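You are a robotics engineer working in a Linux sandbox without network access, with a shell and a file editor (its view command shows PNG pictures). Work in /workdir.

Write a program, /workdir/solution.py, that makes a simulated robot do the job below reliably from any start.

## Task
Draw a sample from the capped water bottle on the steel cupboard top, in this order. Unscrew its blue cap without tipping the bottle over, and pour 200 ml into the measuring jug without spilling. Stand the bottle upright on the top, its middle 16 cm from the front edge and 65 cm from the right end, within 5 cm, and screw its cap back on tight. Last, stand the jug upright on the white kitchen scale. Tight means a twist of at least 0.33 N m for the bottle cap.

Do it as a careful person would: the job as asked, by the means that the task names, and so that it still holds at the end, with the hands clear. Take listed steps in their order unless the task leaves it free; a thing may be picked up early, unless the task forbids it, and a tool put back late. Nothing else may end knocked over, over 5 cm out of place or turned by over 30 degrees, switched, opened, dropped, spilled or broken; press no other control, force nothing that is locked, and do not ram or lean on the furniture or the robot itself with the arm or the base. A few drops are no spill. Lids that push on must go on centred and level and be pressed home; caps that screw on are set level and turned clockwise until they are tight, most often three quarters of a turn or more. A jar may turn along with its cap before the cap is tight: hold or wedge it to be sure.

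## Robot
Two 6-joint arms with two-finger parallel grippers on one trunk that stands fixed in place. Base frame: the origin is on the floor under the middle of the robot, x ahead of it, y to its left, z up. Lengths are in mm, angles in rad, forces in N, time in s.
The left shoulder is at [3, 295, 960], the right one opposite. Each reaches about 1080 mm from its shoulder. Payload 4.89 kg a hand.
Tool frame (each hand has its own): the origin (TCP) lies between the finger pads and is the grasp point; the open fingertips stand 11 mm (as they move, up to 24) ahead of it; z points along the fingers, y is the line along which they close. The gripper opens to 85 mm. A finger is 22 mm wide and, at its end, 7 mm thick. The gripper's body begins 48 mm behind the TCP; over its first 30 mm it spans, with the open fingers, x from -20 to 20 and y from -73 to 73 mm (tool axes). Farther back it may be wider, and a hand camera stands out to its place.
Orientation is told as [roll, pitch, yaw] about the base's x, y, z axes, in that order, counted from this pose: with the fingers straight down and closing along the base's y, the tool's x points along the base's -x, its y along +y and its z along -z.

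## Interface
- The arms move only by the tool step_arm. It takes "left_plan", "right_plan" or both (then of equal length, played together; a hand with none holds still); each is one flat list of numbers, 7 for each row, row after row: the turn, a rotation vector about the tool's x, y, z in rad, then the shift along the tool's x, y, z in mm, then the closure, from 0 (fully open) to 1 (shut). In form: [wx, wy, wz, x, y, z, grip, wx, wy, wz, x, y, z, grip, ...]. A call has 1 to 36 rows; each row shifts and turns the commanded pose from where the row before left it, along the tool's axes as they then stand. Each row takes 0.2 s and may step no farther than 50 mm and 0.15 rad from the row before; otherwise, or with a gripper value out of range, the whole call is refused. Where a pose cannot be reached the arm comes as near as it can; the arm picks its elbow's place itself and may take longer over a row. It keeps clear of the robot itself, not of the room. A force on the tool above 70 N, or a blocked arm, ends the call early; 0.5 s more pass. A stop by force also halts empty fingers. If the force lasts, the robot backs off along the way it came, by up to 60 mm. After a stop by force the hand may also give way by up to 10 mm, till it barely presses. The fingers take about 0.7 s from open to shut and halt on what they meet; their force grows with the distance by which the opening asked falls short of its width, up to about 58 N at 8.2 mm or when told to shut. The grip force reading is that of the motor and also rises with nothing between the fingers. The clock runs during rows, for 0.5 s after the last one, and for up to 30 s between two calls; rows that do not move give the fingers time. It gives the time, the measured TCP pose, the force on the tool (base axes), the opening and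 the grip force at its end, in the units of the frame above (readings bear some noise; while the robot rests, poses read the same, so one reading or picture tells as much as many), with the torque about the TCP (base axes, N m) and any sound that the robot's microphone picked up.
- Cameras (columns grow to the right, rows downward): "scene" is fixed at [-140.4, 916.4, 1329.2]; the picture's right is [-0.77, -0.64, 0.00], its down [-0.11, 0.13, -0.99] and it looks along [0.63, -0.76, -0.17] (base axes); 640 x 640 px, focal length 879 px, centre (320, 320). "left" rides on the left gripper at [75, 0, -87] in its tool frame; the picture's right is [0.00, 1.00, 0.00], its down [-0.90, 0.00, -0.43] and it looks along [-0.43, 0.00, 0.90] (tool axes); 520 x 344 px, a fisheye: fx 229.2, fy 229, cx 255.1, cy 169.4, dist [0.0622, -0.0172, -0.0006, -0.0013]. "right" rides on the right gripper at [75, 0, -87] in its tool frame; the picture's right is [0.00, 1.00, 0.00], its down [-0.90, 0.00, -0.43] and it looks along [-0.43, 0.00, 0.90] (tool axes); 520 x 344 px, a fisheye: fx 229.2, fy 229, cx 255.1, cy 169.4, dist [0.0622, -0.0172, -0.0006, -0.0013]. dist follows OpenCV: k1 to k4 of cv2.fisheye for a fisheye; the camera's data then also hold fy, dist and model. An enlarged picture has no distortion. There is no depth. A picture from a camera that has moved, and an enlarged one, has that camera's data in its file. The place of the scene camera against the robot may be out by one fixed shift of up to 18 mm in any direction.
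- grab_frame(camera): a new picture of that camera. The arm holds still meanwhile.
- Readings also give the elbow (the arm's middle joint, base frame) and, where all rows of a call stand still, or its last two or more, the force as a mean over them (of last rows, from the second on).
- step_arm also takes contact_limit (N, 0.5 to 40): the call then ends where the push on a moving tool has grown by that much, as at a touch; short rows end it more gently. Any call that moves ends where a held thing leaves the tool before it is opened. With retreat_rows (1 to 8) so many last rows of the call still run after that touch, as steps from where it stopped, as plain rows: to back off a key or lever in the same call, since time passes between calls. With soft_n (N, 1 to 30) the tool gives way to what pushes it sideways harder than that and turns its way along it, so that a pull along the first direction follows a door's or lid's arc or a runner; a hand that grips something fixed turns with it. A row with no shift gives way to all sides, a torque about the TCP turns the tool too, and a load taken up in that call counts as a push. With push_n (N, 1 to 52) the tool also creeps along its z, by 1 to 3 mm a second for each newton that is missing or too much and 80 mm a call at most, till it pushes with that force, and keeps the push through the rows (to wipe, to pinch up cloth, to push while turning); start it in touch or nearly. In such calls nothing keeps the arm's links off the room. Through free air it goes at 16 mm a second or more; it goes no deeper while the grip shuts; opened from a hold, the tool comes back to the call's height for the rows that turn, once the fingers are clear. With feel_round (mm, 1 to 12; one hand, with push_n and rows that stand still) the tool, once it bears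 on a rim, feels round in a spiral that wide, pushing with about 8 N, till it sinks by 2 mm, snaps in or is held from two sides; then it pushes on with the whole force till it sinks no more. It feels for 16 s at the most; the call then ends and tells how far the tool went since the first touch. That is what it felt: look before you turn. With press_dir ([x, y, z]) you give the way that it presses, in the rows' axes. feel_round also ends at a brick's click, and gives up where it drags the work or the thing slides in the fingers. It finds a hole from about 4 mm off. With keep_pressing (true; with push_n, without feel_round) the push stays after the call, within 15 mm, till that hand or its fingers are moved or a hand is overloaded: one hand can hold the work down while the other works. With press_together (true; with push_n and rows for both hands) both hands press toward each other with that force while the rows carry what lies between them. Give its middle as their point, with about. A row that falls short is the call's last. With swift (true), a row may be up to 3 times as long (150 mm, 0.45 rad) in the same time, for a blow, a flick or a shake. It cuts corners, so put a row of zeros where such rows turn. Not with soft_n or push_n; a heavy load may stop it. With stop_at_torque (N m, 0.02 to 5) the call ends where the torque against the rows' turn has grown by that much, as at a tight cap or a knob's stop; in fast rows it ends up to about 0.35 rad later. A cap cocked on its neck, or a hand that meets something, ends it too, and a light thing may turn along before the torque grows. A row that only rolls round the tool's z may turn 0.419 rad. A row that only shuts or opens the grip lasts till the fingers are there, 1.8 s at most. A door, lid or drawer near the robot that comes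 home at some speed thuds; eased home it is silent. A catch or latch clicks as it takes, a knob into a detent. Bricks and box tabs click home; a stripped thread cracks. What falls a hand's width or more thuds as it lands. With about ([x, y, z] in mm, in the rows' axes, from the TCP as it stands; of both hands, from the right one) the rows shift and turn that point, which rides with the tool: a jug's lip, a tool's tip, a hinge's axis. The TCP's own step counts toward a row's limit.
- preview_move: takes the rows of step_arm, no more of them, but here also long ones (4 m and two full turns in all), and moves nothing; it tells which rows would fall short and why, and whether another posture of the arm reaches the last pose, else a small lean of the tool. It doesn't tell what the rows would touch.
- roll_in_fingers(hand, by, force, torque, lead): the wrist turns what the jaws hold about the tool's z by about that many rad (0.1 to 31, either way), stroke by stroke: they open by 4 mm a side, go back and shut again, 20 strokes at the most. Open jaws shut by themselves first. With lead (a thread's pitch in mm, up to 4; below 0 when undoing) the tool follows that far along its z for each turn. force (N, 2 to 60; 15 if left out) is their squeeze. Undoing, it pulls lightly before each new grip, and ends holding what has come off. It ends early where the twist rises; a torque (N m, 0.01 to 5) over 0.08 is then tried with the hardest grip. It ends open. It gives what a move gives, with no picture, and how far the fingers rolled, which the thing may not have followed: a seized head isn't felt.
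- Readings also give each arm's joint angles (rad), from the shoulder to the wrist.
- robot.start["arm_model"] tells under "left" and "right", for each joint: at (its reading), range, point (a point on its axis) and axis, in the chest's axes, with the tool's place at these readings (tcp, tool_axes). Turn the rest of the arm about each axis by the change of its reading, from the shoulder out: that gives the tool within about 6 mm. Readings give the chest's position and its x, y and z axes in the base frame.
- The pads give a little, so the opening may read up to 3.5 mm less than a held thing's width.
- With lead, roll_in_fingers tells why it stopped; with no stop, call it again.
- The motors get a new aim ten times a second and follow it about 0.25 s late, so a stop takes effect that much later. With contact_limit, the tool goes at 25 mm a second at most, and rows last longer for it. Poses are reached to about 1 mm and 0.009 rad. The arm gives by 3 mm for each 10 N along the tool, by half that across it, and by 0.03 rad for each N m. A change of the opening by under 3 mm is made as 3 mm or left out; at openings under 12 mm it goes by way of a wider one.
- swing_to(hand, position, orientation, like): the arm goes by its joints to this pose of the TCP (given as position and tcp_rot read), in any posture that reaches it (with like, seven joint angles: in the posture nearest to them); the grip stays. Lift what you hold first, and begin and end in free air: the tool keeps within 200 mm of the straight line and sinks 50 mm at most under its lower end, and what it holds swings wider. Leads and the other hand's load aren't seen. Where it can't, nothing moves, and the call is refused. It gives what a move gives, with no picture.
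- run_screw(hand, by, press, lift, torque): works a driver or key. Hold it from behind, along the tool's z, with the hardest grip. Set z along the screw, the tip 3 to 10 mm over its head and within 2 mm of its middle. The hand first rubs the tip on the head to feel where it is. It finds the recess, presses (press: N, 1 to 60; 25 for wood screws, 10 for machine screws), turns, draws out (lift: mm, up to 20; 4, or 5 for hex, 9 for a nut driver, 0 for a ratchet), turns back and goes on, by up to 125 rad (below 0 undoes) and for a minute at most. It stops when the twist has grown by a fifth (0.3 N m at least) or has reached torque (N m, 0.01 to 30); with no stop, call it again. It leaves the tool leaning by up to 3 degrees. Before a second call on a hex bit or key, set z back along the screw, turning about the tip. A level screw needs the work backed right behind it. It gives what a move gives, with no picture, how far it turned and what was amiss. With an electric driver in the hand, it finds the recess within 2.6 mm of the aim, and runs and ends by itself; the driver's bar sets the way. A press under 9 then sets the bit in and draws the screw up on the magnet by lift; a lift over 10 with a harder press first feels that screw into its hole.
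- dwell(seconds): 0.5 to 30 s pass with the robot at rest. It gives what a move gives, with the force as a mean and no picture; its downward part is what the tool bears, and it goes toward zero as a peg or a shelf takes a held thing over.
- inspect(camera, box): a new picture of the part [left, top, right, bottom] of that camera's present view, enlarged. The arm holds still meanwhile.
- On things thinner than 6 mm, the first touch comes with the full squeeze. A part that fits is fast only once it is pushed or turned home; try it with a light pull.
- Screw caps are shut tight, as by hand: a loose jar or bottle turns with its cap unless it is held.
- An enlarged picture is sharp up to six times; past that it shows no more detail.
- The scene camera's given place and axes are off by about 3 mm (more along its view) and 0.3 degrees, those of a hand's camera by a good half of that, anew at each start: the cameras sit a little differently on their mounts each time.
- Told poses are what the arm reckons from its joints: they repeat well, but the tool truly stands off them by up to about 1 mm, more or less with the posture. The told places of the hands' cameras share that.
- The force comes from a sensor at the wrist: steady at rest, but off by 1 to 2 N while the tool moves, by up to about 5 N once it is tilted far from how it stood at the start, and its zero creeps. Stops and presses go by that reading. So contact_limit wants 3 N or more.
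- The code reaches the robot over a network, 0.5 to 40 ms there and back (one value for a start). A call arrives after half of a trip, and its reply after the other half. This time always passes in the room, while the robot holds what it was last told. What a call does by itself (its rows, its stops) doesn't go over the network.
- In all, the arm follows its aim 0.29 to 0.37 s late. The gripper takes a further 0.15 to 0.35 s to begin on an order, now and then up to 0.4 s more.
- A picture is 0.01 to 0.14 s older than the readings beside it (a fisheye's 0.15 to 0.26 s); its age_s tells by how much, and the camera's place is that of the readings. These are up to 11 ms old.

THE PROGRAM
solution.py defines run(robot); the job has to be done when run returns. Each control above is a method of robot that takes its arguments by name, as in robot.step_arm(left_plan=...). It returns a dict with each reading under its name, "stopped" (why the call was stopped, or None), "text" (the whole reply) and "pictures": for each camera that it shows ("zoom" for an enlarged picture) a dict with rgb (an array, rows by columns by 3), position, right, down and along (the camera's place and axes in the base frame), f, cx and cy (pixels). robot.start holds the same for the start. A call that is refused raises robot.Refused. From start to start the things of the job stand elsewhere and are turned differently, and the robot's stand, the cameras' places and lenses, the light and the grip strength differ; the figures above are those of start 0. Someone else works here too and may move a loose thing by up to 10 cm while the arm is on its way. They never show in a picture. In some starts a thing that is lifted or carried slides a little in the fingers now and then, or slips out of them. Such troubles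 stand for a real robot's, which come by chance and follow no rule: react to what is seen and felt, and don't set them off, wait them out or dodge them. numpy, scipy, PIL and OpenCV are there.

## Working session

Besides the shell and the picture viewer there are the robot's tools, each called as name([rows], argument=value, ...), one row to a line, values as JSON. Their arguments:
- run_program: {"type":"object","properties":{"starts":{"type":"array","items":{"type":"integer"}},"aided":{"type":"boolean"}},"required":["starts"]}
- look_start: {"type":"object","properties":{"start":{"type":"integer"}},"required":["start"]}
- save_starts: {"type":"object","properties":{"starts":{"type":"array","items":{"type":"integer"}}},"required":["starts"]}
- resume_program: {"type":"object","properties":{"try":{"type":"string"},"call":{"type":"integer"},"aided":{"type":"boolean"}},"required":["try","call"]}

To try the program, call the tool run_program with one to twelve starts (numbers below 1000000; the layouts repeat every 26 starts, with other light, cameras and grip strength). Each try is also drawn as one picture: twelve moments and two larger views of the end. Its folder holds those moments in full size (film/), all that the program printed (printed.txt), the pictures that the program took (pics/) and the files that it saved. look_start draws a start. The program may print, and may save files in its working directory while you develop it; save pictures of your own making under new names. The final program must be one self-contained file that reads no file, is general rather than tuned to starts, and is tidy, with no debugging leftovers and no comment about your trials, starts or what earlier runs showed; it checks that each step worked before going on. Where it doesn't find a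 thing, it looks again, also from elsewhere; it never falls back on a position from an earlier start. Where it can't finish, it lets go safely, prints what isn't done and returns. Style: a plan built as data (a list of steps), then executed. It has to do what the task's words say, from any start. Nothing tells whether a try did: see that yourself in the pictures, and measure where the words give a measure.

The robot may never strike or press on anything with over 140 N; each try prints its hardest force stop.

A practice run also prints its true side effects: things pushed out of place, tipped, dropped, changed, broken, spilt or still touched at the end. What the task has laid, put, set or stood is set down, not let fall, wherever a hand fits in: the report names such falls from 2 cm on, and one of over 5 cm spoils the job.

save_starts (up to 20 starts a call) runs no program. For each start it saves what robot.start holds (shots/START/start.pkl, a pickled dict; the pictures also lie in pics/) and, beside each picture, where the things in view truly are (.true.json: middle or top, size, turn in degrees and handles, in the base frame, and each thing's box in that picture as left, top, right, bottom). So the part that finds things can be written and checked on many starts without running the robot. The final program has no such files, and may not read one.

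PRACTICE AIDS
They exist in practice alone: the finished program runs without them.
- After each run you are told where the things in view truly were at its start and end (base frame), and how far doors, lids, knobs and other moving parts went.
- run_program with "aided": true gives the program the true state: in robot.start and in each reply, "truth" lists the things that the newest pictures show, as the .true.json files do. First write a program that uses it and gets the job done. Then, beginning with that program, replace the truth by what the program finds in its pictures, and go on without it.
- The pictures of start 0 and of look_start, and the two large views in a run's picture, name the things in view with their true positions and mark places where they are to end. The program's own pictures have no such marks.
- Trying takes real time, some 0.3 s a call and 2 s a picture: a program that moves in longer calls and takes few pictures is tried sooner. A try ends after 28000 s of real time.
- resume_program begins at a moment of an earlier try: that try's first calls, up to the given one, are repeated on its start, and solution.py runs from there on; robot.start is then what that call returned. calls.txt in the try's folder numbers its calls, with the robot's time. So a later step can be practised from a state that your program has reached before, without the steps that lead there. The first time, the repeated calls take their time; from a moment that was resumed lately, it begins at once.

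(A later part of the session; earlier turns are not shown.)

```bash
cd /workdir/dev; ls; cat build.sh; wc -l p1_core.py p2_vision.py p3_steps.py; cat p1_core.py
```

```text
aid.py
base.py
build.sh
cam.py
dbg.py
ds.py
e1.py
e2.py
e3.py
e4.py
e5.py
edit.py
exp.py
fit_jug.py
grips.py
kin.py
lg.py
log.py
mont.py
p1_core.py
p1_core_v1.py
p2_vision.py
p2_vision_v1.py
p3_steps.py
p3_steps_v1.py
p3_steps_v2.py
reach.py
rep.py
slip.py
t1.py
t10.py
t11.py
t12.py
t13.py
t14.py
t15.py
t16.py
t17.py
t18.py
t19.py
t2.py
t20.py
t3.py
t4.py
t5.py
t6.py
t7.py
t8.py
t9.py
vol.py
w.py
x1.py
x2.py
x3.py
cd /workdir/dev; (cat p1_core.py; echo; cat p2_vision.py p3_steps.py "$@") > ../solution.py; python -m py_compile ../solution.py; rm -rf ../__pycache__
  456 p1_core.py
  306 p2_vision.py
  756 p3_steps.py
 1518 total
"""Draws a 200 ml sample from a capped water bottle into a measuring jug.

The left hand holds and pours the bottle and carries the jug; the right hand
works the cap and does most of the looking. Lengths are in mm, volumes in ml,
angles in degrees unless a name or a comment says otherwise.
"""
import itertools
import warnings
from collections.abc import Callable
from dataclasses import dataclass

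import cv2
import numpy as np
from scipy import ndimage, optimize
from scipy.spatial.transform import Rotation

# ---------------------------------------------------------------- the task

SAMPLE_ML = 200
PLACE_FROM_FRONT = 160
PLACE_FROM_RIGHT = 650
PLACE_TOLERANCE = 50
TIGHT_NM = 0.33

# ------------------------------------------------------ shapes of the things

TOP_Z = 900.0
TOP_DEPTH = 600.0
BOTTLE_PROFILE = np.array([  # height, outer radius
    (0, 24), (3, 28), (7, 31), (12, 31.5), (98, 31.5), (130, 26.3), (138, 26.3), (172, 31.8), (180, 31.6),
    (186, 30.2), (192, 28), (198, 24.9), (204, 20.2), (212, 12.4), (234, 12.6)])
BOTTLE_WALL = 0.5
WAIST_Z = 138.0
MOUTH_Z = 234.0
MOUTH_RADIUS = 11.0
MENISCUS = 2.3
CAP_TOP_Z = 237.0
CAP_RADIUS = 15.4
CAP_HEIGHT = 14.0
CAP_LEAD = 3.0
JUG_HEIGHT = 145.0
JUG_RIM_RADIUS = 58.3
JUG_FOOT_RADIUS = 48.0
JUG_FLOOR_Z = 5.2
SCALE_WIDTH = 170.0
SCALE_LENGTH = 220.0
SCALE_HEIGHT = 18.0
PAN_TO_SCALE_MIDDLE = 18.0
PAN_HALF_WIDTH = 70.0

# ------------------------------------------------------------------ geometry

UP = np.array([0.0, 0.0, 1.0])
AHEAD = np.array([1.0, 0.0, 0.0])
FINGERS_DOWN = np.diag([-1.0, 1.0, -1.0])


class Trouble(Exception):
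    """A step could not be done, or its check failed."""


def unit(vector):
    return vector / np.linalg.norm(vector, axis=-1, keepdims=True)


def heading(angle):
    """Level unit vectors at these angles from the base's x."""
    angle = np.radians(angle)
    return np.stack([np.cos(angle), np.sin(angle), np.zeros_like(angle)], -1)


def bearing(vector):
    return float(np.degrees(np.arctan2(vector[1], vector[0])))


def wrapped(angle):
    return (angle + 180) % 360 - 180


def apart(a, b):
    """Distance in plan."""
    return float(np.hypot(a[0] - b[0], a[1] - b[1]))


def at_height(point, z):
    return np.array([point[0], point[1], z], float)


def grid(middle, half, step):
    """The points of a level square grid round the middle."""
    ticks = np.arange(-half, half + step / 2, step)
    return middle + np.stack(np.meshgrid(ticks, ticks, 0.0), -1).reshape(-1, 3)


def turn(axis, angle):
    return Rotation.from_rotvec(np.asarray(axis, float) * np.radians(angle)).as_matrix()


def turn_onto(a, b):
    """The least rotation that takes direction a to direction b."""
    return Rotation.align_vectors([b], [a])[0].as_matrix()


def lean(axis):
    """The angle of a unit vector from the vertical."""
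    return float(np.degrees(np.arccos(np.clip(axis[2], -1, 1))))


def pointing(yaw, dip=0.0, roll=0.0):
    """Tool axes with the fingers along yaw, dipped under the horizon; at roll 0 the camera is on top."""
    level = heading(yaw)
    axes = np.column_stack([UP, np.cross(level, UP), level])
    return axes @ turn([0, -1, 0], dip) @ turn(UP, roll)


@dataclass(frozen=True)
class Pose:
    position: np.ndarray
    axes: np.ndarray

    def to_base(self, points):
        return np.asarray(points, float) @ self.axes.T + self.position

    def to_local(self, points):
        return (np.asarray(points, float) - self.position) @ self.axes

    def shifted(self, shift):
        return Pose(self.position + shift, self.axes)

    def raised(self, by):
        return self.shifted(UP * by)

    def at_height(self, z):
        return Pose(at_height(self.position, z), self.axes)

    def backed(self, by):
        return self.shifted(-by * self.axes[:, 2])

    def rolled(self, by):
        return Pose(self.position, self.axes @ turn(UP, by))

    def step_to(self, other):
        """The rotation vector (rad) and the shift that lead to the other pose, in this pose's axes."""
        return Rotation.from_matrix(self.axes.T @ other.axes).as_rotvec(), self.to_local(other.position)

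    def toward(self, other, part):
        spin, shift = self.step_to(other)
        return Pose(self.to_base(shift * part), self.axes @ Rotation.from_rotvec(spin * part).as_matrix())


@dataclass(frozen=True)
class Standing:
    """A thing that stands upright: the middle of its foot and its turn."""
    foot: np.ndarray
    yaw: float = 0.0

    @property
    def pose(self):
        return Pose(self.foot, turn(UP, self.yaw))


# ------------------------------------------------------- reach and clearance

ARM_BASES = {"left": np.array([60.0, 420.0, 960.0]), "right": np.array([60.0, -420.0, 960.0])}
ARM_LENGTH = 817.0
WRIST_BEHIND_TCP = 242.0
WRIST_LINK = 100.0
WRIST_OFFSET = 134.0


def wrist(hand, pose, high):
    """The first wrist joint's place and the reach that is left, with that joint over or under the tool."""
    base = ARM_BASES[hand]
    centre = pose.backed(WRIST_BEHIND_TCP).position
    skew = np.degrees(np.arcsin(min(1.0, WRIST_OFFSET / apart(centre, base))))
    outward = heading(bearing(centre - base) + (skew if hand == "left" else -skew))
    link = unit(np.cross(np.cross(UP, outward), pose.axes[:, 2]))
    joint = centre + WRIST_LINK * (-link if high else link)
    return joint, ARM_LENGTH - np.hypot((joint - base) @ outward, joint[2] - base[2])


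def hand_balls(hand, pose, high, gap, fingers=True):
    """Balls (x, y, z, radius) that cover a hand and its wrist."""
    balls = [(0, 0, -72, 30), (0, 0, -105, 42), (0, 0, -145, 42), (0, 0, -185, 42),
             (0, 0, -WRIST_BEHIND_TCP, 60), (82, 0, -101, 26), (-50, 0, -125, 30)]
    if fingers:
        for side in (-1, 1):
            balls += [(0, side * (gap / 2 + 4), z, 12) for z in (12, -5)]
            balls += [(0, side * (gap / 2 + 14), -32, 20), (0, side * max(gap / 2 + 12, 44), -65, 23)]
    balls = np.array(balls, float)
    balls[:, :3] = pose.to_base(balls[:, :3])
    return np.vstack([balls, [*wrist(hand, pose, high)[0], 62]])


def bottle_radius(height):
    return np.interp(height, *BOTTLE_PROFILE.T)


def bottle_balls(foot, axis):
    heights = np.r_[16:190:16, 222]
    return np.column_stack([foot + heights[:, None] * axis, np.maximum(bottle_radius(heights), 17) + 1])


def bottle_posts(bottle):
    """Upright cylinders (x, y, radius, top) that cover the standing bottle."""
    x, y, z = bottle.foot
    return [(x, y, 32, z + 212), (x, y, 17, z + CAP_TOP_Z)]


def jug_posts(jug):
    """Upright cylinders that cover the jug's body, spout and handle."""
    top = jug.foot[2] + JUG_HEIGHT + 3
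    parts = ((0, JUG_RIM_RADIUS + 2), (-56, 16), (66, 13), (78, 13), (90, 13))
    return [(*(jug.foot + out * heading(jug.yaw))[:2], radius, top) for out, radius in parts]


def clearance(balls, posts):
    """The least distance between any ball and any post."""
    posts = np.array(posts, float)
    aside = np.linalg.norm(balls[:, None, :2] - posts[:, :2], axis=-1) - posts[:, 2]
    above = balls[:, None, 2] - posts[:, 3]
    outside = np.hypot(np.maximum(aside, 0), np.maximum(above, 0))
    inside = np.minimum(np.maximum(aside, above), 0)
    return float((outside + inside - balls[:, None, 3]).min())


# --------------------------------------------------------------------- water

SLICE = 0.5
SLICE_HEIGHTS = np.arange(1 + SLICE / 2, MOUTH_Z, SLICE)
SLICE_RADII = bottle_radius(SLICE_HEIGHTS) - BOTTLE_WALL


def volume_under(level, tilt):
    """The water in the tilted bottle when its surface lies so far above the middle of the foot."""
    tilt = np.radians(max(tilt, 0.01))
    dry = np.clip((SLICE_HEIGHTS * np.cos(tilt) - level) / np.sin(tilt) / SLICE_RADII, -1, 1)
    areas = SLICE_RADII ** 2 * (np.arccos(dry) - dry * np.sqrt(1 - dry ** 2))
    return areas.sum() * SLICE / 1000


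def level_of(volume, tilt):
    levels = np.arange(-40.0, 245.0, 1.5)
    return np.interp(volume, [volume_under(level, tilt) for level in levels], levels)


def volume_kept(tilt):
    """What the bottle keeps at this tilt once the flow has ended."""
    lip = MOUTH_Z * np.cos(np.radians(tilt)) - MOUTH_RADIUS * np.sin(np.radians(tilt))
    return volume_under(lip + MENISCUS, tilt)


def tilt_keeping(volume):
    tilts = np.arange(100.0, 20.0, -0.25)
    return float(np.interp(volume, [volume_kept(tilt) for tilt in tilts], tilts))


def jug_bore(level):
    return np.interp(level, [0, JUG_HEIGHT], [JUG_FOOT_RADIUS - 0.5, JUG_RIM_RADIUS - 1.3])


def jug_volume(level):
    return np.pi * jug_bore((level + JUG_FLOOR_Z) / 2) ** 2 * (level - JUG_FLOOR_Z) / 1000


# ------------------------------------------------------------------ the robot

ROW_SECONDS = 0.2
MAX_ROWS = 36
FULL_GAP = 85.0


class Camera:
    """A picture with the geometry of the camera that took it."""

    def __init__(self, picture):
        self.rgb = np.asarray(picture["rgb"], np.float32)
        axes = np.column_stack([picture["right"], picture["down"], picture["along"]])
        self.pose = Pose(np.asarray(picture["position"], float), axes)
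        self.focal = np.array([picture["f"], picture.get("fy", picture["f"])])
        self.centre = np.array([picture["cx"], picture["cy"]])
        self.fisheye = picture.get("dist")

    def fisheye_radius(self, angle):
        return angle * np.polyval([*self.fisheye[::-1], 1], angle ** 2)

    def pixels_of_local(self, local):
        if self.fisheye is None:
            scale = 1 / np.maximum(local[..., 2], 1e-3)
        else:
            radius = np.hypot(local[..., 0], local[..., 1]) + 1e-9
            scale = self.fisheye_radius(np.minimum(np.arctan2(radius, local[..., 2]), 1.6)) / radius
        return self.centre + self.focal * local[..., :2] * scale[..., None]

    def pixels(self, points):
        return self.pixels_of_local(self.pose.to_local(points))

    def rays(self, pixels):
        """The unit directions in which these pixels look."""
        flat = (pixels - self.centre) / self.focal
        if self.fisheye is not None:
            radius = np.linalg.norm(flat, axis=-1, keepdims=True) + 1e-9
            angles = np.linspace(0, 1.5, 600)
            flat = flat / radius * np.tan(np.interp(radius, self.fisheye_radius(angles), angles))
        return unit(np.concatenate([flat, np.ones_like(flat[..., :1])], -1)) @ self.pose.axes.T

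    def sees(self, points, margin=2):
        pixels = self.pixels(points)
        return ((pixels >= margin) & (pixels <= np.array(self.rgb.shape[1::-1]) - margin)).all(-1)

    def sample(self, image, points):
        """The values of an image of this camera where these points of the room fall."""
        pixels = np.clip(self.pixels(points) - 0.5, -9, 9999).astype(np.float32)
        flat = pixels.reshape(-1, 2)
        grid = np.pad(flat, ((0, -len(flat) % 1024), (0, 0))).reshape(-1, 1024, 2)
        values = cv2.remap(image, grid, None, cv2.INTER_LINEAR, borderMode=cv2.BORDER_REPLICATE)
        return values.reshape(-1, *image.shape[2:])[:len(flat)].reshape(pixels.shape[:-1] + image.shape[2:])


class Link:
    """Passes calls to the robot and keeps its newest readings."""

    def __init__(self, robot):
        self.robot = robot
        self.readings = dict(robot.start)

    def call(self, control, **arguments):
        try:
            reply = getattr(self.robot, control)(**arguments)
        except self.robot.Refused as refusal:
            raise Trouble(f"{control} was refused: {refusal}") from None
        self.readings.update(reply)
        return reply


class Arm:
    def __init__(self, link, name):
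        self.link = link
        self.name = name
        self.closure = max(0.0, 1 - self.gap / FULL_GAP)
        self.aim = self.pose
        self.lens = Camera(link.readings["pictures"][name])
        self.mount = Pose(self.pose.to_local(self.lens.pose.position), self.pose.axes.T @ self.lens.pose.axes)
        self.mount_error = np.zeros(3)

    def reading(self, name):
        return self.link.readings[f"{self.name}_{name}"]

    @property
    def pose(self):
        axes = Rotation.from_euler("xyz", self.reading("tcp_rot")).as_matrix() @ FINGERS_DOWN
        return Pose(np.array(self.reading("position"), float), axes)

    @property
    def gap(self):
        return self.reading("finger_gap")

    @property
    def grip_force(self):
        return self.reading("gripper_force")

    def grips(self, least, most):
        """Tells whether the fingers press on something of such a width."""
        return least < self.gap < most and self.grip_force > 8

    def play(self, rows, **options):
        """Runs rows of turn and shift; returns why they were stopped, or None."""
        plan = [float(value) for row in rows for value in (*row, self.closure)]
        return self.link.call("step_arm", **{f"{self.name}_plan": plan}, **options)["stopped"]

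    def set_jaws(self, gap):
        self.closure = 1 - gap / FULL_GAP
        self.play([np.zeros(6)])

    def travel(self, *waypoints, speed=150.0, spin=26.0, **options):
        """Goes through the waypoints, easing in and out; returns why it was stopped, or None."""
        distance, angle = self.miss(self.aim)
        poses = [self.aim.toward(self.pose, 0.3 if distance < 2.5 and angle < 1 else 1.0), *waypoints]
        steps = [a.step_to(b) for a, b in itertools.pairwise(poses)]
        times = np.cumsum([0] + [max(np.degrees(np.linalg.norm(rotation)) / spin,
                                     np.linalg.norm(shift) / speed, 1e-3) for rotation, shift in steps])

        def pose_at(time):
            leg = min(np.searchsorted(times, time, "right"), len(steps)) - 1
            return poses[leg].toward(poses[leg + 1], (time - times[leg]) / (times[leg + 1] - times[leg]))

        calls = int(np.ceil(times[-1] / (ROW_SECONDS * MAX_ROWS)))
        part = np.linspace(0, 1, int(np.ceil(times[-1] / calls / ROW_SECONDS)) + 1)
        for call in range(calls):
            path = [pose_at(time) for time in (call + part ** 2 * (3 - 2 * part)) * times[-1] / calls]
            stopped = self.play([np.concatenate(a.step_to(b)) for a, b in itertools.pairwise(path)], **options)
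            if stopped:
                self.aim = self.pose
                if "left the tool" in stopped:
                    raise Trouble(f"what the {self.name} hand held has slipped")
                return stopped
        self.aim = waypoints[-1]
        return None

    def miss(self, target):
        rotation, shift = self.pose.step_to(target)
        return np.linalg.norm(shift), np.degrees(np.linalg.norm(rotation))

    def move(self, *waypoints, exact=False, **pace):
        """Goes through the waypoints and checks that the last one is reached."""
        stopped = self.travel(*waypoints, **pace)
        for _ in range(3):
            distance, angle = self.miss(waypoints[-1])
            if stopped or (distance < 1.0 and angle < 0.4) or (not exact and distance < 4 and angle < 1.5):
                break
            stopped = self.travel(waypoints[-1], **pace)
        distance, angle = self.miss(waypoints[-1])
        if stopped or distance > 8 or angle > 3:
            raise Trouble(f"the {self.name} hand did not get to its aim: {stopped or f'{distance:.0f} mm short'}")

    def feel(self, target, force, speed=12.0):
        """Creeps toward the target; tells whether it touched something on the way."""
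        return self.travel(target, speed=speed, contact_limit=force) is not None

    def swing(self, target, joints):
        with warnings.catch_warnings():
            warnings.simplefilter("ignore")
            angles = Rotation.from_matrix(target.axes @ FINGERS_DOWN).as_euler("xyz")
        self.link.call("swing_to", hand=self.name, position=target.position.tolist(),
                       orientation=angles.tolist(), like=list(joints))
        self.move(target)

    def camera(self, picture):
        camera = Camera(picture)
        camera.pose = camera.pose.shifted(-self.pose.axes @ self.mount_error)
        return camera

    def picture(self):
        return self.camera(self.link.call("grab_frame", camera=self.name)["pictures"][self.name])

    def close_up(self, target, radius):
        """An enlarged picture of a ball round the target."""
        local = self.mount.to_local(self.pose.to_local(target))
        size = np.array(self.lens.rgb.shape[1::-1])
        half = np.clip(self.lens.focal[0] * np.arctan2(radius, np.linalg.norm(local)), 30, size.min() / 2)
        middle = np.clip(self.lens.pixels_of_local(local), half, size - half)
        box = [int(value) for value in (*(middle - half), *(middle + half))]
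        return self.camera(self.link.call("inspect", camera=self.name, box=box)["pictures"]["zoom"])

    def viewing(self, eye, target):
        """The pose within reach that puts the camera nearest to eye, with the target in view above the fingers."""
        eye = np.array(eye, float)
        while True:
            sight = target - eye
            axes = pointing(bearing(sight), lean(unit(sight)) - 90 + 11, 180)
            pose = Pose(eye - axes @ self.mount.position, axes)
            if wrist(self.name, pose, False)[1] > 20:
                return pose
            eye += 10 * unit(at_height(ARM_BASES[self.name], 1250) - eye)
```

```bash
cd /workdir/dev; cat p2_vision.py
```

```text
# ------------------------------------------- seeing: outlines of round things

CYAN = np.array([-1.0, 1.0, 0.0], np.float32)
VIOLET = np.array([1.0, -2.0, 1.0], np.float32)


def blurred(image, sigma):
    return cv2.GaussianBlur(image, (0, 0), sigma)


def colour_edges(camera, colour):
    """The points at which this colour falls off steeply.

    Each has a row of three vectors: the eye, the ray, and the way in which the colour falls, whose length is
    the angle that the point covers. The second result tells how steep each fall is.
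    """
    slope = np.stack(np.gradient(blurred(camera.rgb @ colour, 1.5)), -1)
    steepness = np.linalg.norm(slope, axis=-1)
    spots = np.argwhere(steepness > 1.8)
    fall = -unit(slope[tuple(spots.T)])
    before, here, after = (ndimage.map_coordinates(steepness, (spots + step * fall).T, order=1, mode="nearest")
                           for step in (-1, 0, 1))
    peak = (here > before) & (here >= after)
    offset = (before - after)[peak] / (2 * (before - 2 * here + after)[peak])
    pixels, fall = (spots[peak] + offset[:, None] * fall[peak])[:, ::-1] + 0.5, fall[peak, ::-1]
    rays = camera.rays(pixels)
    across = np.cross(rays, camera.rays(pixels + fall[:, ::-1] * [1, -1]))
    return np.stack([np.broadcast_to(camera.pose.position, rays.shape), rays, across], 1), here[peak]


@dataclass(frozen=True)
class Body(Pose):
    """The pose of a thing's foot, for a thing that a grip may have squeezed along its y."""
    squeeze: float = 1.0

    @property
    def scale(self):
        return np.array([1, self.squeeze, 1])

    def to_base(self, points):
        return super().to_base(points * self.scale)

    def to_local(self, points):
        return super().to_local(points) / self.scale


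class Solid:
    """A body of revolution about its own z, whose outline can be fitted to the edges in pictures."""
    CELL = 0.125
    MARGIN = 24

    def __init__(self, profile, colour):
        self.colour = colour
        self.middle = UP * profile[:, 0].mean()
        self.size = np.linalg.norm(profile - [self.middle[2], 0], axis=1).max()
        self.low = profile[0, 0] - self.MARGIN
        heights = np.arange(self.low, profile[-1, 0] + self.MARGIN, self.CELL)
        radii = np.arange(0, profile[:, 1].max() + self.MARGIN, self.CELL)
        inside = radii < np.interp(heights, *profile.T, left=-1, right=-1)[:, None]
        depth = ndimage.distance_transform_edt(~inside) - ndimage.distance_transform_edt(inside)
        self.distances = blurred(depth * self.CELL, 1.5)

    def distance(self, points):
        cells = np.stack([points[..., 2] - self.low, np.hypot(points[..., 0], points[..., 1])]) / self.CELL
        return ndimage.map_coordinates(self.distances, cells, order=1, mode="nearest")

    def graze(self, eyes, rays):
        """For each ray the point at which it comes nearest to the body, or goes deepest into it."""
        points = eyes + rays * np.sum((self.middle - eyes) * rays, -1, keepdims=True)
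        for span, count in ((self.size, 41), (self.size / 20, 21)):
            trials = points[:, None] + np.linspace(-span, span, count)[:, None] * rays[:, None]
            points = trials[np.arange(len(trials)), self.distance(trials).argmin(1)]
        return points

    def fit(self, cameras, guess, freedom, reach):
        """The pose that fits the edges within reach of the guess, with the length of outline that bears it out.

        freedom tells how far the guess may be off, in its own axes: three shifts in mm, two tilts in degrees
        and the share by which the body may be squeezed along its y.
        """
        edges, steepness = map(np.concatenate, zip(*(colour_edges(camera, self.colour) for camera in cameras)))
        stiffness = 1 / (np.array(freedom) * [1, 1, 1, np.pi / 180, np.pi / 180, 1] + 1e-6) ** 2
        body, change = guess, np.zeros(6)
        for window in np.geomspace(reach, 1.0, 14):
            eyes, rays = body.to_local(edges[:, 0]), unit(edges[:, 1] @ body.axes / body.scale)
            across = edges[:, 2] @ body.axes * body.scale
            points = self.graze(eyes, rays)
            gaps = self.distance(points)
            normals = np.stack([self.distance(points + step) - self.distance(points - step)
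                                for step in 0.5 * np.eye(3)], -1)
            lengths = np.linalg.norm(across, axis=1) * np.linalg.norm(points - eyes, axis=1)
            facing = np.sum(normals * unit(across), 1) > 0.85
            weights = facing * lengths * np.maximum(1 - (gaps / window) ** 2, 0) ** 2
            weights *= np.minimum(steepness / 6, 1) ** 2
            slopes = np.column_stack([normals, np.cross(points - self.middle, normals)[:, :2],
                                      normals[:, 1] * points[:, 1]])
            change += np.linalg.solve(slopes.T * weights @ slopes + np.diag(stiffness),
                                      slopes.T * weights @ gaps - stiffness * change)
            axes = guess.axes @ Rotation.from_rotvec([*change[3:5], 0]).as_matrix()
            middle = guess.to_base(self.middle) + guess.axes @ change[:3]
            body = Body(middle - axes @ self.middle, axes, guess.squeeze + change[5])
            near = np.abs(gaps) < 2 * window + 4
            edges, steepness = edges[near], steepness[near]
        return body, weights.sum() / len(cameras)


BOTTLE = Solid(BOTTLE_PROFILE, CYAN)
CAP = Solid(np.array([(0, CAP_RADIUS), (CAP_HEIGHT - 1, CAP_RADIUS), (CAP_HEIGHT, CAP_RADIUS - 1)]), VIOLET)


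def water_line_strength(camera, bottle, levels):
    """How sharply the picture changes across each of these levels, on both the near and the far wall."""
    heights, angles = np.meshgrid(np.arange(30, 211, 0.25), np.arange(1.0, 360, 2))
    facing = bearing(bottle.to_local(camera.pose.position))
    wall = (bottle_radius(heights) - BOTTLE_WALL)[..., None] * heading(facing + angles) + heights[..., None] * UP
    colours = camera.sample(blurred(camera.rgb, 0.7), bottle.to_base(wall))
    sectors = (angles // 12).astype(int)
    level = wall @ bottle.axes[2]
    cells = np.clip(np.round((level - levels[0]) / (levels[1] - levels[0])), 0, len(levels) - 1).astype(int)
    sums = np.zeros((30, len(levels), 4))
    np.add.at(sums, (sectors, cells), np.concatenate([colours, np.ones_like(colours[..., :1])], -1))
    sums[:, [0, -1]] = 0
    sums = ndimage.gaussian_filter1d(sums, 1.5, axis=1)
    means = sums[..., :3] / np.maximum(sums[..., 3:], 1e-6)
    filled = ndimage.minimum_filter1d(sums[..., 3] > 0.3, 7, axis=1)
    steps = np.abs(np.gradient(means.sum(-1), axis=1)) * filled
    steps = np.minimum(steps / (np.median(steps[filled]) + 1e-6), 8)
    near, far = np.r_[0:5, 25:30], np.r_[9:21]
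    return np.sqrt(steps[near].mean(0) * steps[far].mean(0))


# ------------------------------------------------ seeing: level, flat outlines

def softened(values, half):
    """Squeezes values into -1 to 1, so that a few strong ones do not outvote many faint ones."""
    return values / np.hypot(values, half)


def bright_line(inside, on, outside):
    return np.maximum(softened(on - (inside + outside) / 2 - np.abs(inside - outside) / 4, 0.03), -0.5)


def bright_inside(inside, on, outside):
    return softened(inside - np.minimum(on, outside), 0.2)


def dark_surround(inside, on, outside):
    return softened(inside - outside, 0.25)


class Outline:
    """A level curve, told counter-clockwise in a thing's own axes, and how a picture changes across it."""
    WAYS = 24

    def __init__(self, points, response, width, colour=(1 / 3, 1 / 3, 1 / 3)):
        self.points = points
        self.outward = unit(np.cross(np.gradient(points, axis=0), UP))
        self.response = response
        self.width = width
        self.colour = np.array(colour, np.float32)

    def image(self, camera, place):
        pixels_per_mm = camera.focal[0] / np.linalg.norm(place - camera.pose.position)
        return np.log(blurred(camera.rgb @ self.colour, max(0.6, 0.25 * self.width * pixels_per_mm)) + 10)

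    def strength(self, views, pose):
        """How well the curve shows at this pose, from 0 to 1."""
        points = pose.to_base(self.points + np.array([-1, 0, 1])[:, None, None] * self.width * self.outward)
        return np.mean([self.response(*camera.sample(image, points)) * camera.sees(points[1])
                        for camera, image in views])

    def search(self, views, middle, half, yaws):
        """The best of all places within half of the middle, at each of these turns."""
        cell = self.width / 2
        margin = int(np.linalg.norm(self.points[:, :2], axis=1).max() / cell) + 2
        count = 2 * int(half / cell) + 1
        ticks = (np.arange(count + 2 * margin) - margin - count // 2) * cell
        grid = middle + np.stack(np.meshgrid(ticks, ticks, self.points[0, 2], indexing="ij"), -1)[:, :, 0]
        maps = np.zeros((self.WAYS, *grid.shape[:2]), np.float32)
        for camera, image in views:
            flat, seen = camera.sample(image, grid), camera.sees(grid)
            for way, (x, y, _) in enumerate(heading(np.arange(self.WAYS) * 360 / self.WAYS) * 2):
                inside, outside = (cv2.warpAffine(flat, np.array([[1, 0, sign * y], [0, 1, sign * x]]),
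                                                  flat.shape[::-1], borderMode=cv2.BORDER_REPLICATE) for sign in (1, -1))
                maps[way] += self.response(inside, flat, outside) * seen
        found = []
        for yaw in yaws:
            cells = np.round(self.points @ turn(UP, yaw).T / cell).astype(int) + margin
            ways = [round((bearing(outward) + yaw) * self.WAYS / 360) % self.WAYS for outward in self.outward]
            votes = sum(maps[way, x:x + count, y:y + count] for way, (x, y, _) in zip(ways, cells))
            x, y = np.unravel_index(votes.argmax(), votes.shape)
            found.append((votes.max(), Standing(at_height(grid[margin + x, margin + y], middle[2]), yaw)))
        return max(found, key=lambda entry: entry[0])[1]

    def find(self, cameras, middle, half, yaws):
        """Where the thing stands on the level of the middle, and how well its outline shows there."""
        views = [(camera, self.image(camera, middle)) for camera in cameras]
        rough = self.search(views, middle, half, yaws)

        def standing(change):
            return Standing(rough.foot + [change[0], change[1], 0], wrapped(rough.yaw + change[2]))
        simplex = np.vstack([np.zeros(3), np.diag([self.width / 2, self.width / 2, (yaws[1] - yaws[0]) / 2])])
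        best = optimize.minimize(lambda change: -self.strength(views, standing(change).pose), np.zeros(3),
                                 method="Nelder-Mead", options={"initial_simplex": simplex, "xatol": 0.1})
        return standing(best.x), -best.fun


def jug_rim():
    angles = np.arange(-180.0, 180, 5)
    radii = JUG_RIM_RADIUS + 11 * np.exp(-((180 - np.abs(angles)) / 20) ** 2)
    return radii[:, None] * heading(angles) + UP * JUG_HEIGHT


def scale_edge():
    angles = np.radians(np.arange(0.0, 360, 5))
    radii = (np.abs(np.cos(angles) / (SCALE_WIDTH / 2)) ** 10 + np.abs(np.sin(angles) / (SCALE_LENGTH / 2)) ** 10) ** -0.1
    return radii[:, None] * heading(np.degrees(angles)) + UP * SCALE_HEIGHT


def top_corner():
    return np.array([(0, y, 0) for y in np.linspace(700, 10, 30)] + [(x, 0, 0) for x in np.linspace(10, 170, 25)])


JUG_RIM = Outline(jug_rim(), bright_line, 3.0)
SCALE_EDGE = Outline(scale_edge(), bright_inside, 4.0, colour=(1, 0, 0))
TOP_CORNER = Outline(top_corner(), dark_surround, 8.0, colour=(0, 0, 1))


# -------------------------------------------------------- seeing: the things

PLUMB = (0.05, 0.05)


def see_corner(camera, middle):
    """The top's front right corner, turned so that its x runs to the wall."""
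    corner, strength = TOP_CORNER.find([camera], middle, 300, range(-12, 13, 2))
    return corner if strength > 0.65 else None


def see_scale(camera, middle):
    """The middle of the scale's pan, turned so that its y points to the display, and how well it shows."""
    scale, strength = SCALE_EDGE.find([camera], middle, 160, range(-90, 90, 3))

    def brightness(end, points):
        return camera.sample(camera.rgb[..., 0], end.pose.to_base(points)).mean()
    white = brightness(scale, grid(UP * SCALE_HEIGHT, PAN_HALF_WIDTH, 10)) > 90
    strip = [(x, y, SCALE_HEIGHT) for x in range(-30, 31, 4) for y in range(78, 95, 4)]
    ends = [Standing(scale.foot, wrapped(scale.yaw + half_turn)) for half_turn in (0, 180)]
    display = min(ends, key=lambda end: brightness(end, strip))
    return Standing(display.pose.to_base([0, -PAN_TO_SCALE_MIDDLE, 0]), display.yaw), strength * white


def see_jug(camera, middle):
    """The jug on the level of the middle, turned so that its x points to the handle, and how well it shows."""
    return JUG_RIM.find([camera], middle, 130, range(0, 360, 10))


def see_sample(camera, jug):
    """The volume in the jug, from the circle that best fits the edge of the water's darker surface."""
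    levels = np.arange(JUG_FLOOR_Z + 4, 60, 0.125)
    image = np.log(blurred(camera.rgb.mean(2), 1.2) + 10)
    radii = jug_bore(levels) + np.arange(-3.0, 3.6, 0.25)[:, None]
    rings = camera.sample(image, jug.foot + levels[:, None, None] * UP
                          + radii[..., None, None] * heading(np.arange(0, 360, 3.0)))
    strengths = ndimage.gaussian_filter(softened(rings[10:] - rings[:-10], 0.04).mean(-1), (1, 4), mode="nearest")
    return jug_volume(levels[strengths.max(0).argmax()]) if strengths.max() > 0.35 else None


def see_bottle(camera, middle):
    """The bottle that stands on the top near the middle, and the length of outline that shows."""
    feet = grid(at_height(middle, TOP_Z), 150, 5)
    heights = np.arange(10.0, 205, 16)
    cyan = blurred(camera.rgb @ CYAN, 1.5)
    aside = unit(np.cross(feet - camera.pose.position, UP))[:, None] * bottle_radius(heights)[:, None]
    votes = 0
    for out, weight in ((-0.8, 1), (0.8, 1), (-1.25, -0.8), (1.25, -0.8)):
        points = feet[:, None] + heights[:, None] * UP + out * aside
        votes += weight * (camera.sample(cyan, points) * camera.sees(points)).mean(1)
    fits = [BOTTLE.fit([camera], Body(foot, np.eye(3)), (20, 20, 0.5, *PLUMB, 0), 10)
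            for foot in feet[np.argsort(-votes)[:4]]]
    bottle, outline = max(fits, key=lambda fit: fit[1])
    return Standing(at_height(bottle.position, TOP_Z)), outline


def see_filling(cameras, bottle):
    """The volume in the standing bottle, from its water line."""
    levels = np.arange(90, 210, 0.25)
    bodies = [BOTTLE.fit([camera], Body(bottle.foot, np.eye(3)), (5, 5, 3, 0.3, 0.3, 0), 6)[0] for camera in cameras]
    strengths = np.mean([water_line_strength(camera, body, levels) for camera, body in zip(cameras, bodies)], 0)
    return volume_under(levels[strengths.argmax()], 0) if strengths.max() > 2 * np.median(strengths) else None


def see_cap(camera, guess, freedom):
    """The pose of the cap's open end, near the guess."""
    cap, outline = CAP.fit([camera], Body(guess.position, guess.axes), (*freedom, 0), 8)
    return cap if outline > 30 else None


def spot_loose_cap(camera, middle):
    """Roughly where the cap lies on the top: the most violet patch of its size, and its contrast."""
    spots = grid(at_height(middle, TOP_Z + CAP_HEIGHT / 2), 160, 4)
    violet = blurred(camera.rgb @ VIOLET / (camera.rgb.sum(2) + 30), 1.0)
    ring = heading(np.arange(0, 360, 30.0))
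    inner, outer = (camera.sample(violet, spots[:, None] + radius * ring) for radius in (6, 30))
    contrasts = (inner.mean(1) - np.sort(outer, 1)[:, -3]) * camera.sees(spots)
    return Standing(at_height(spots[contrasts.argmax()], TOP_Z)), contrasts.max()
```

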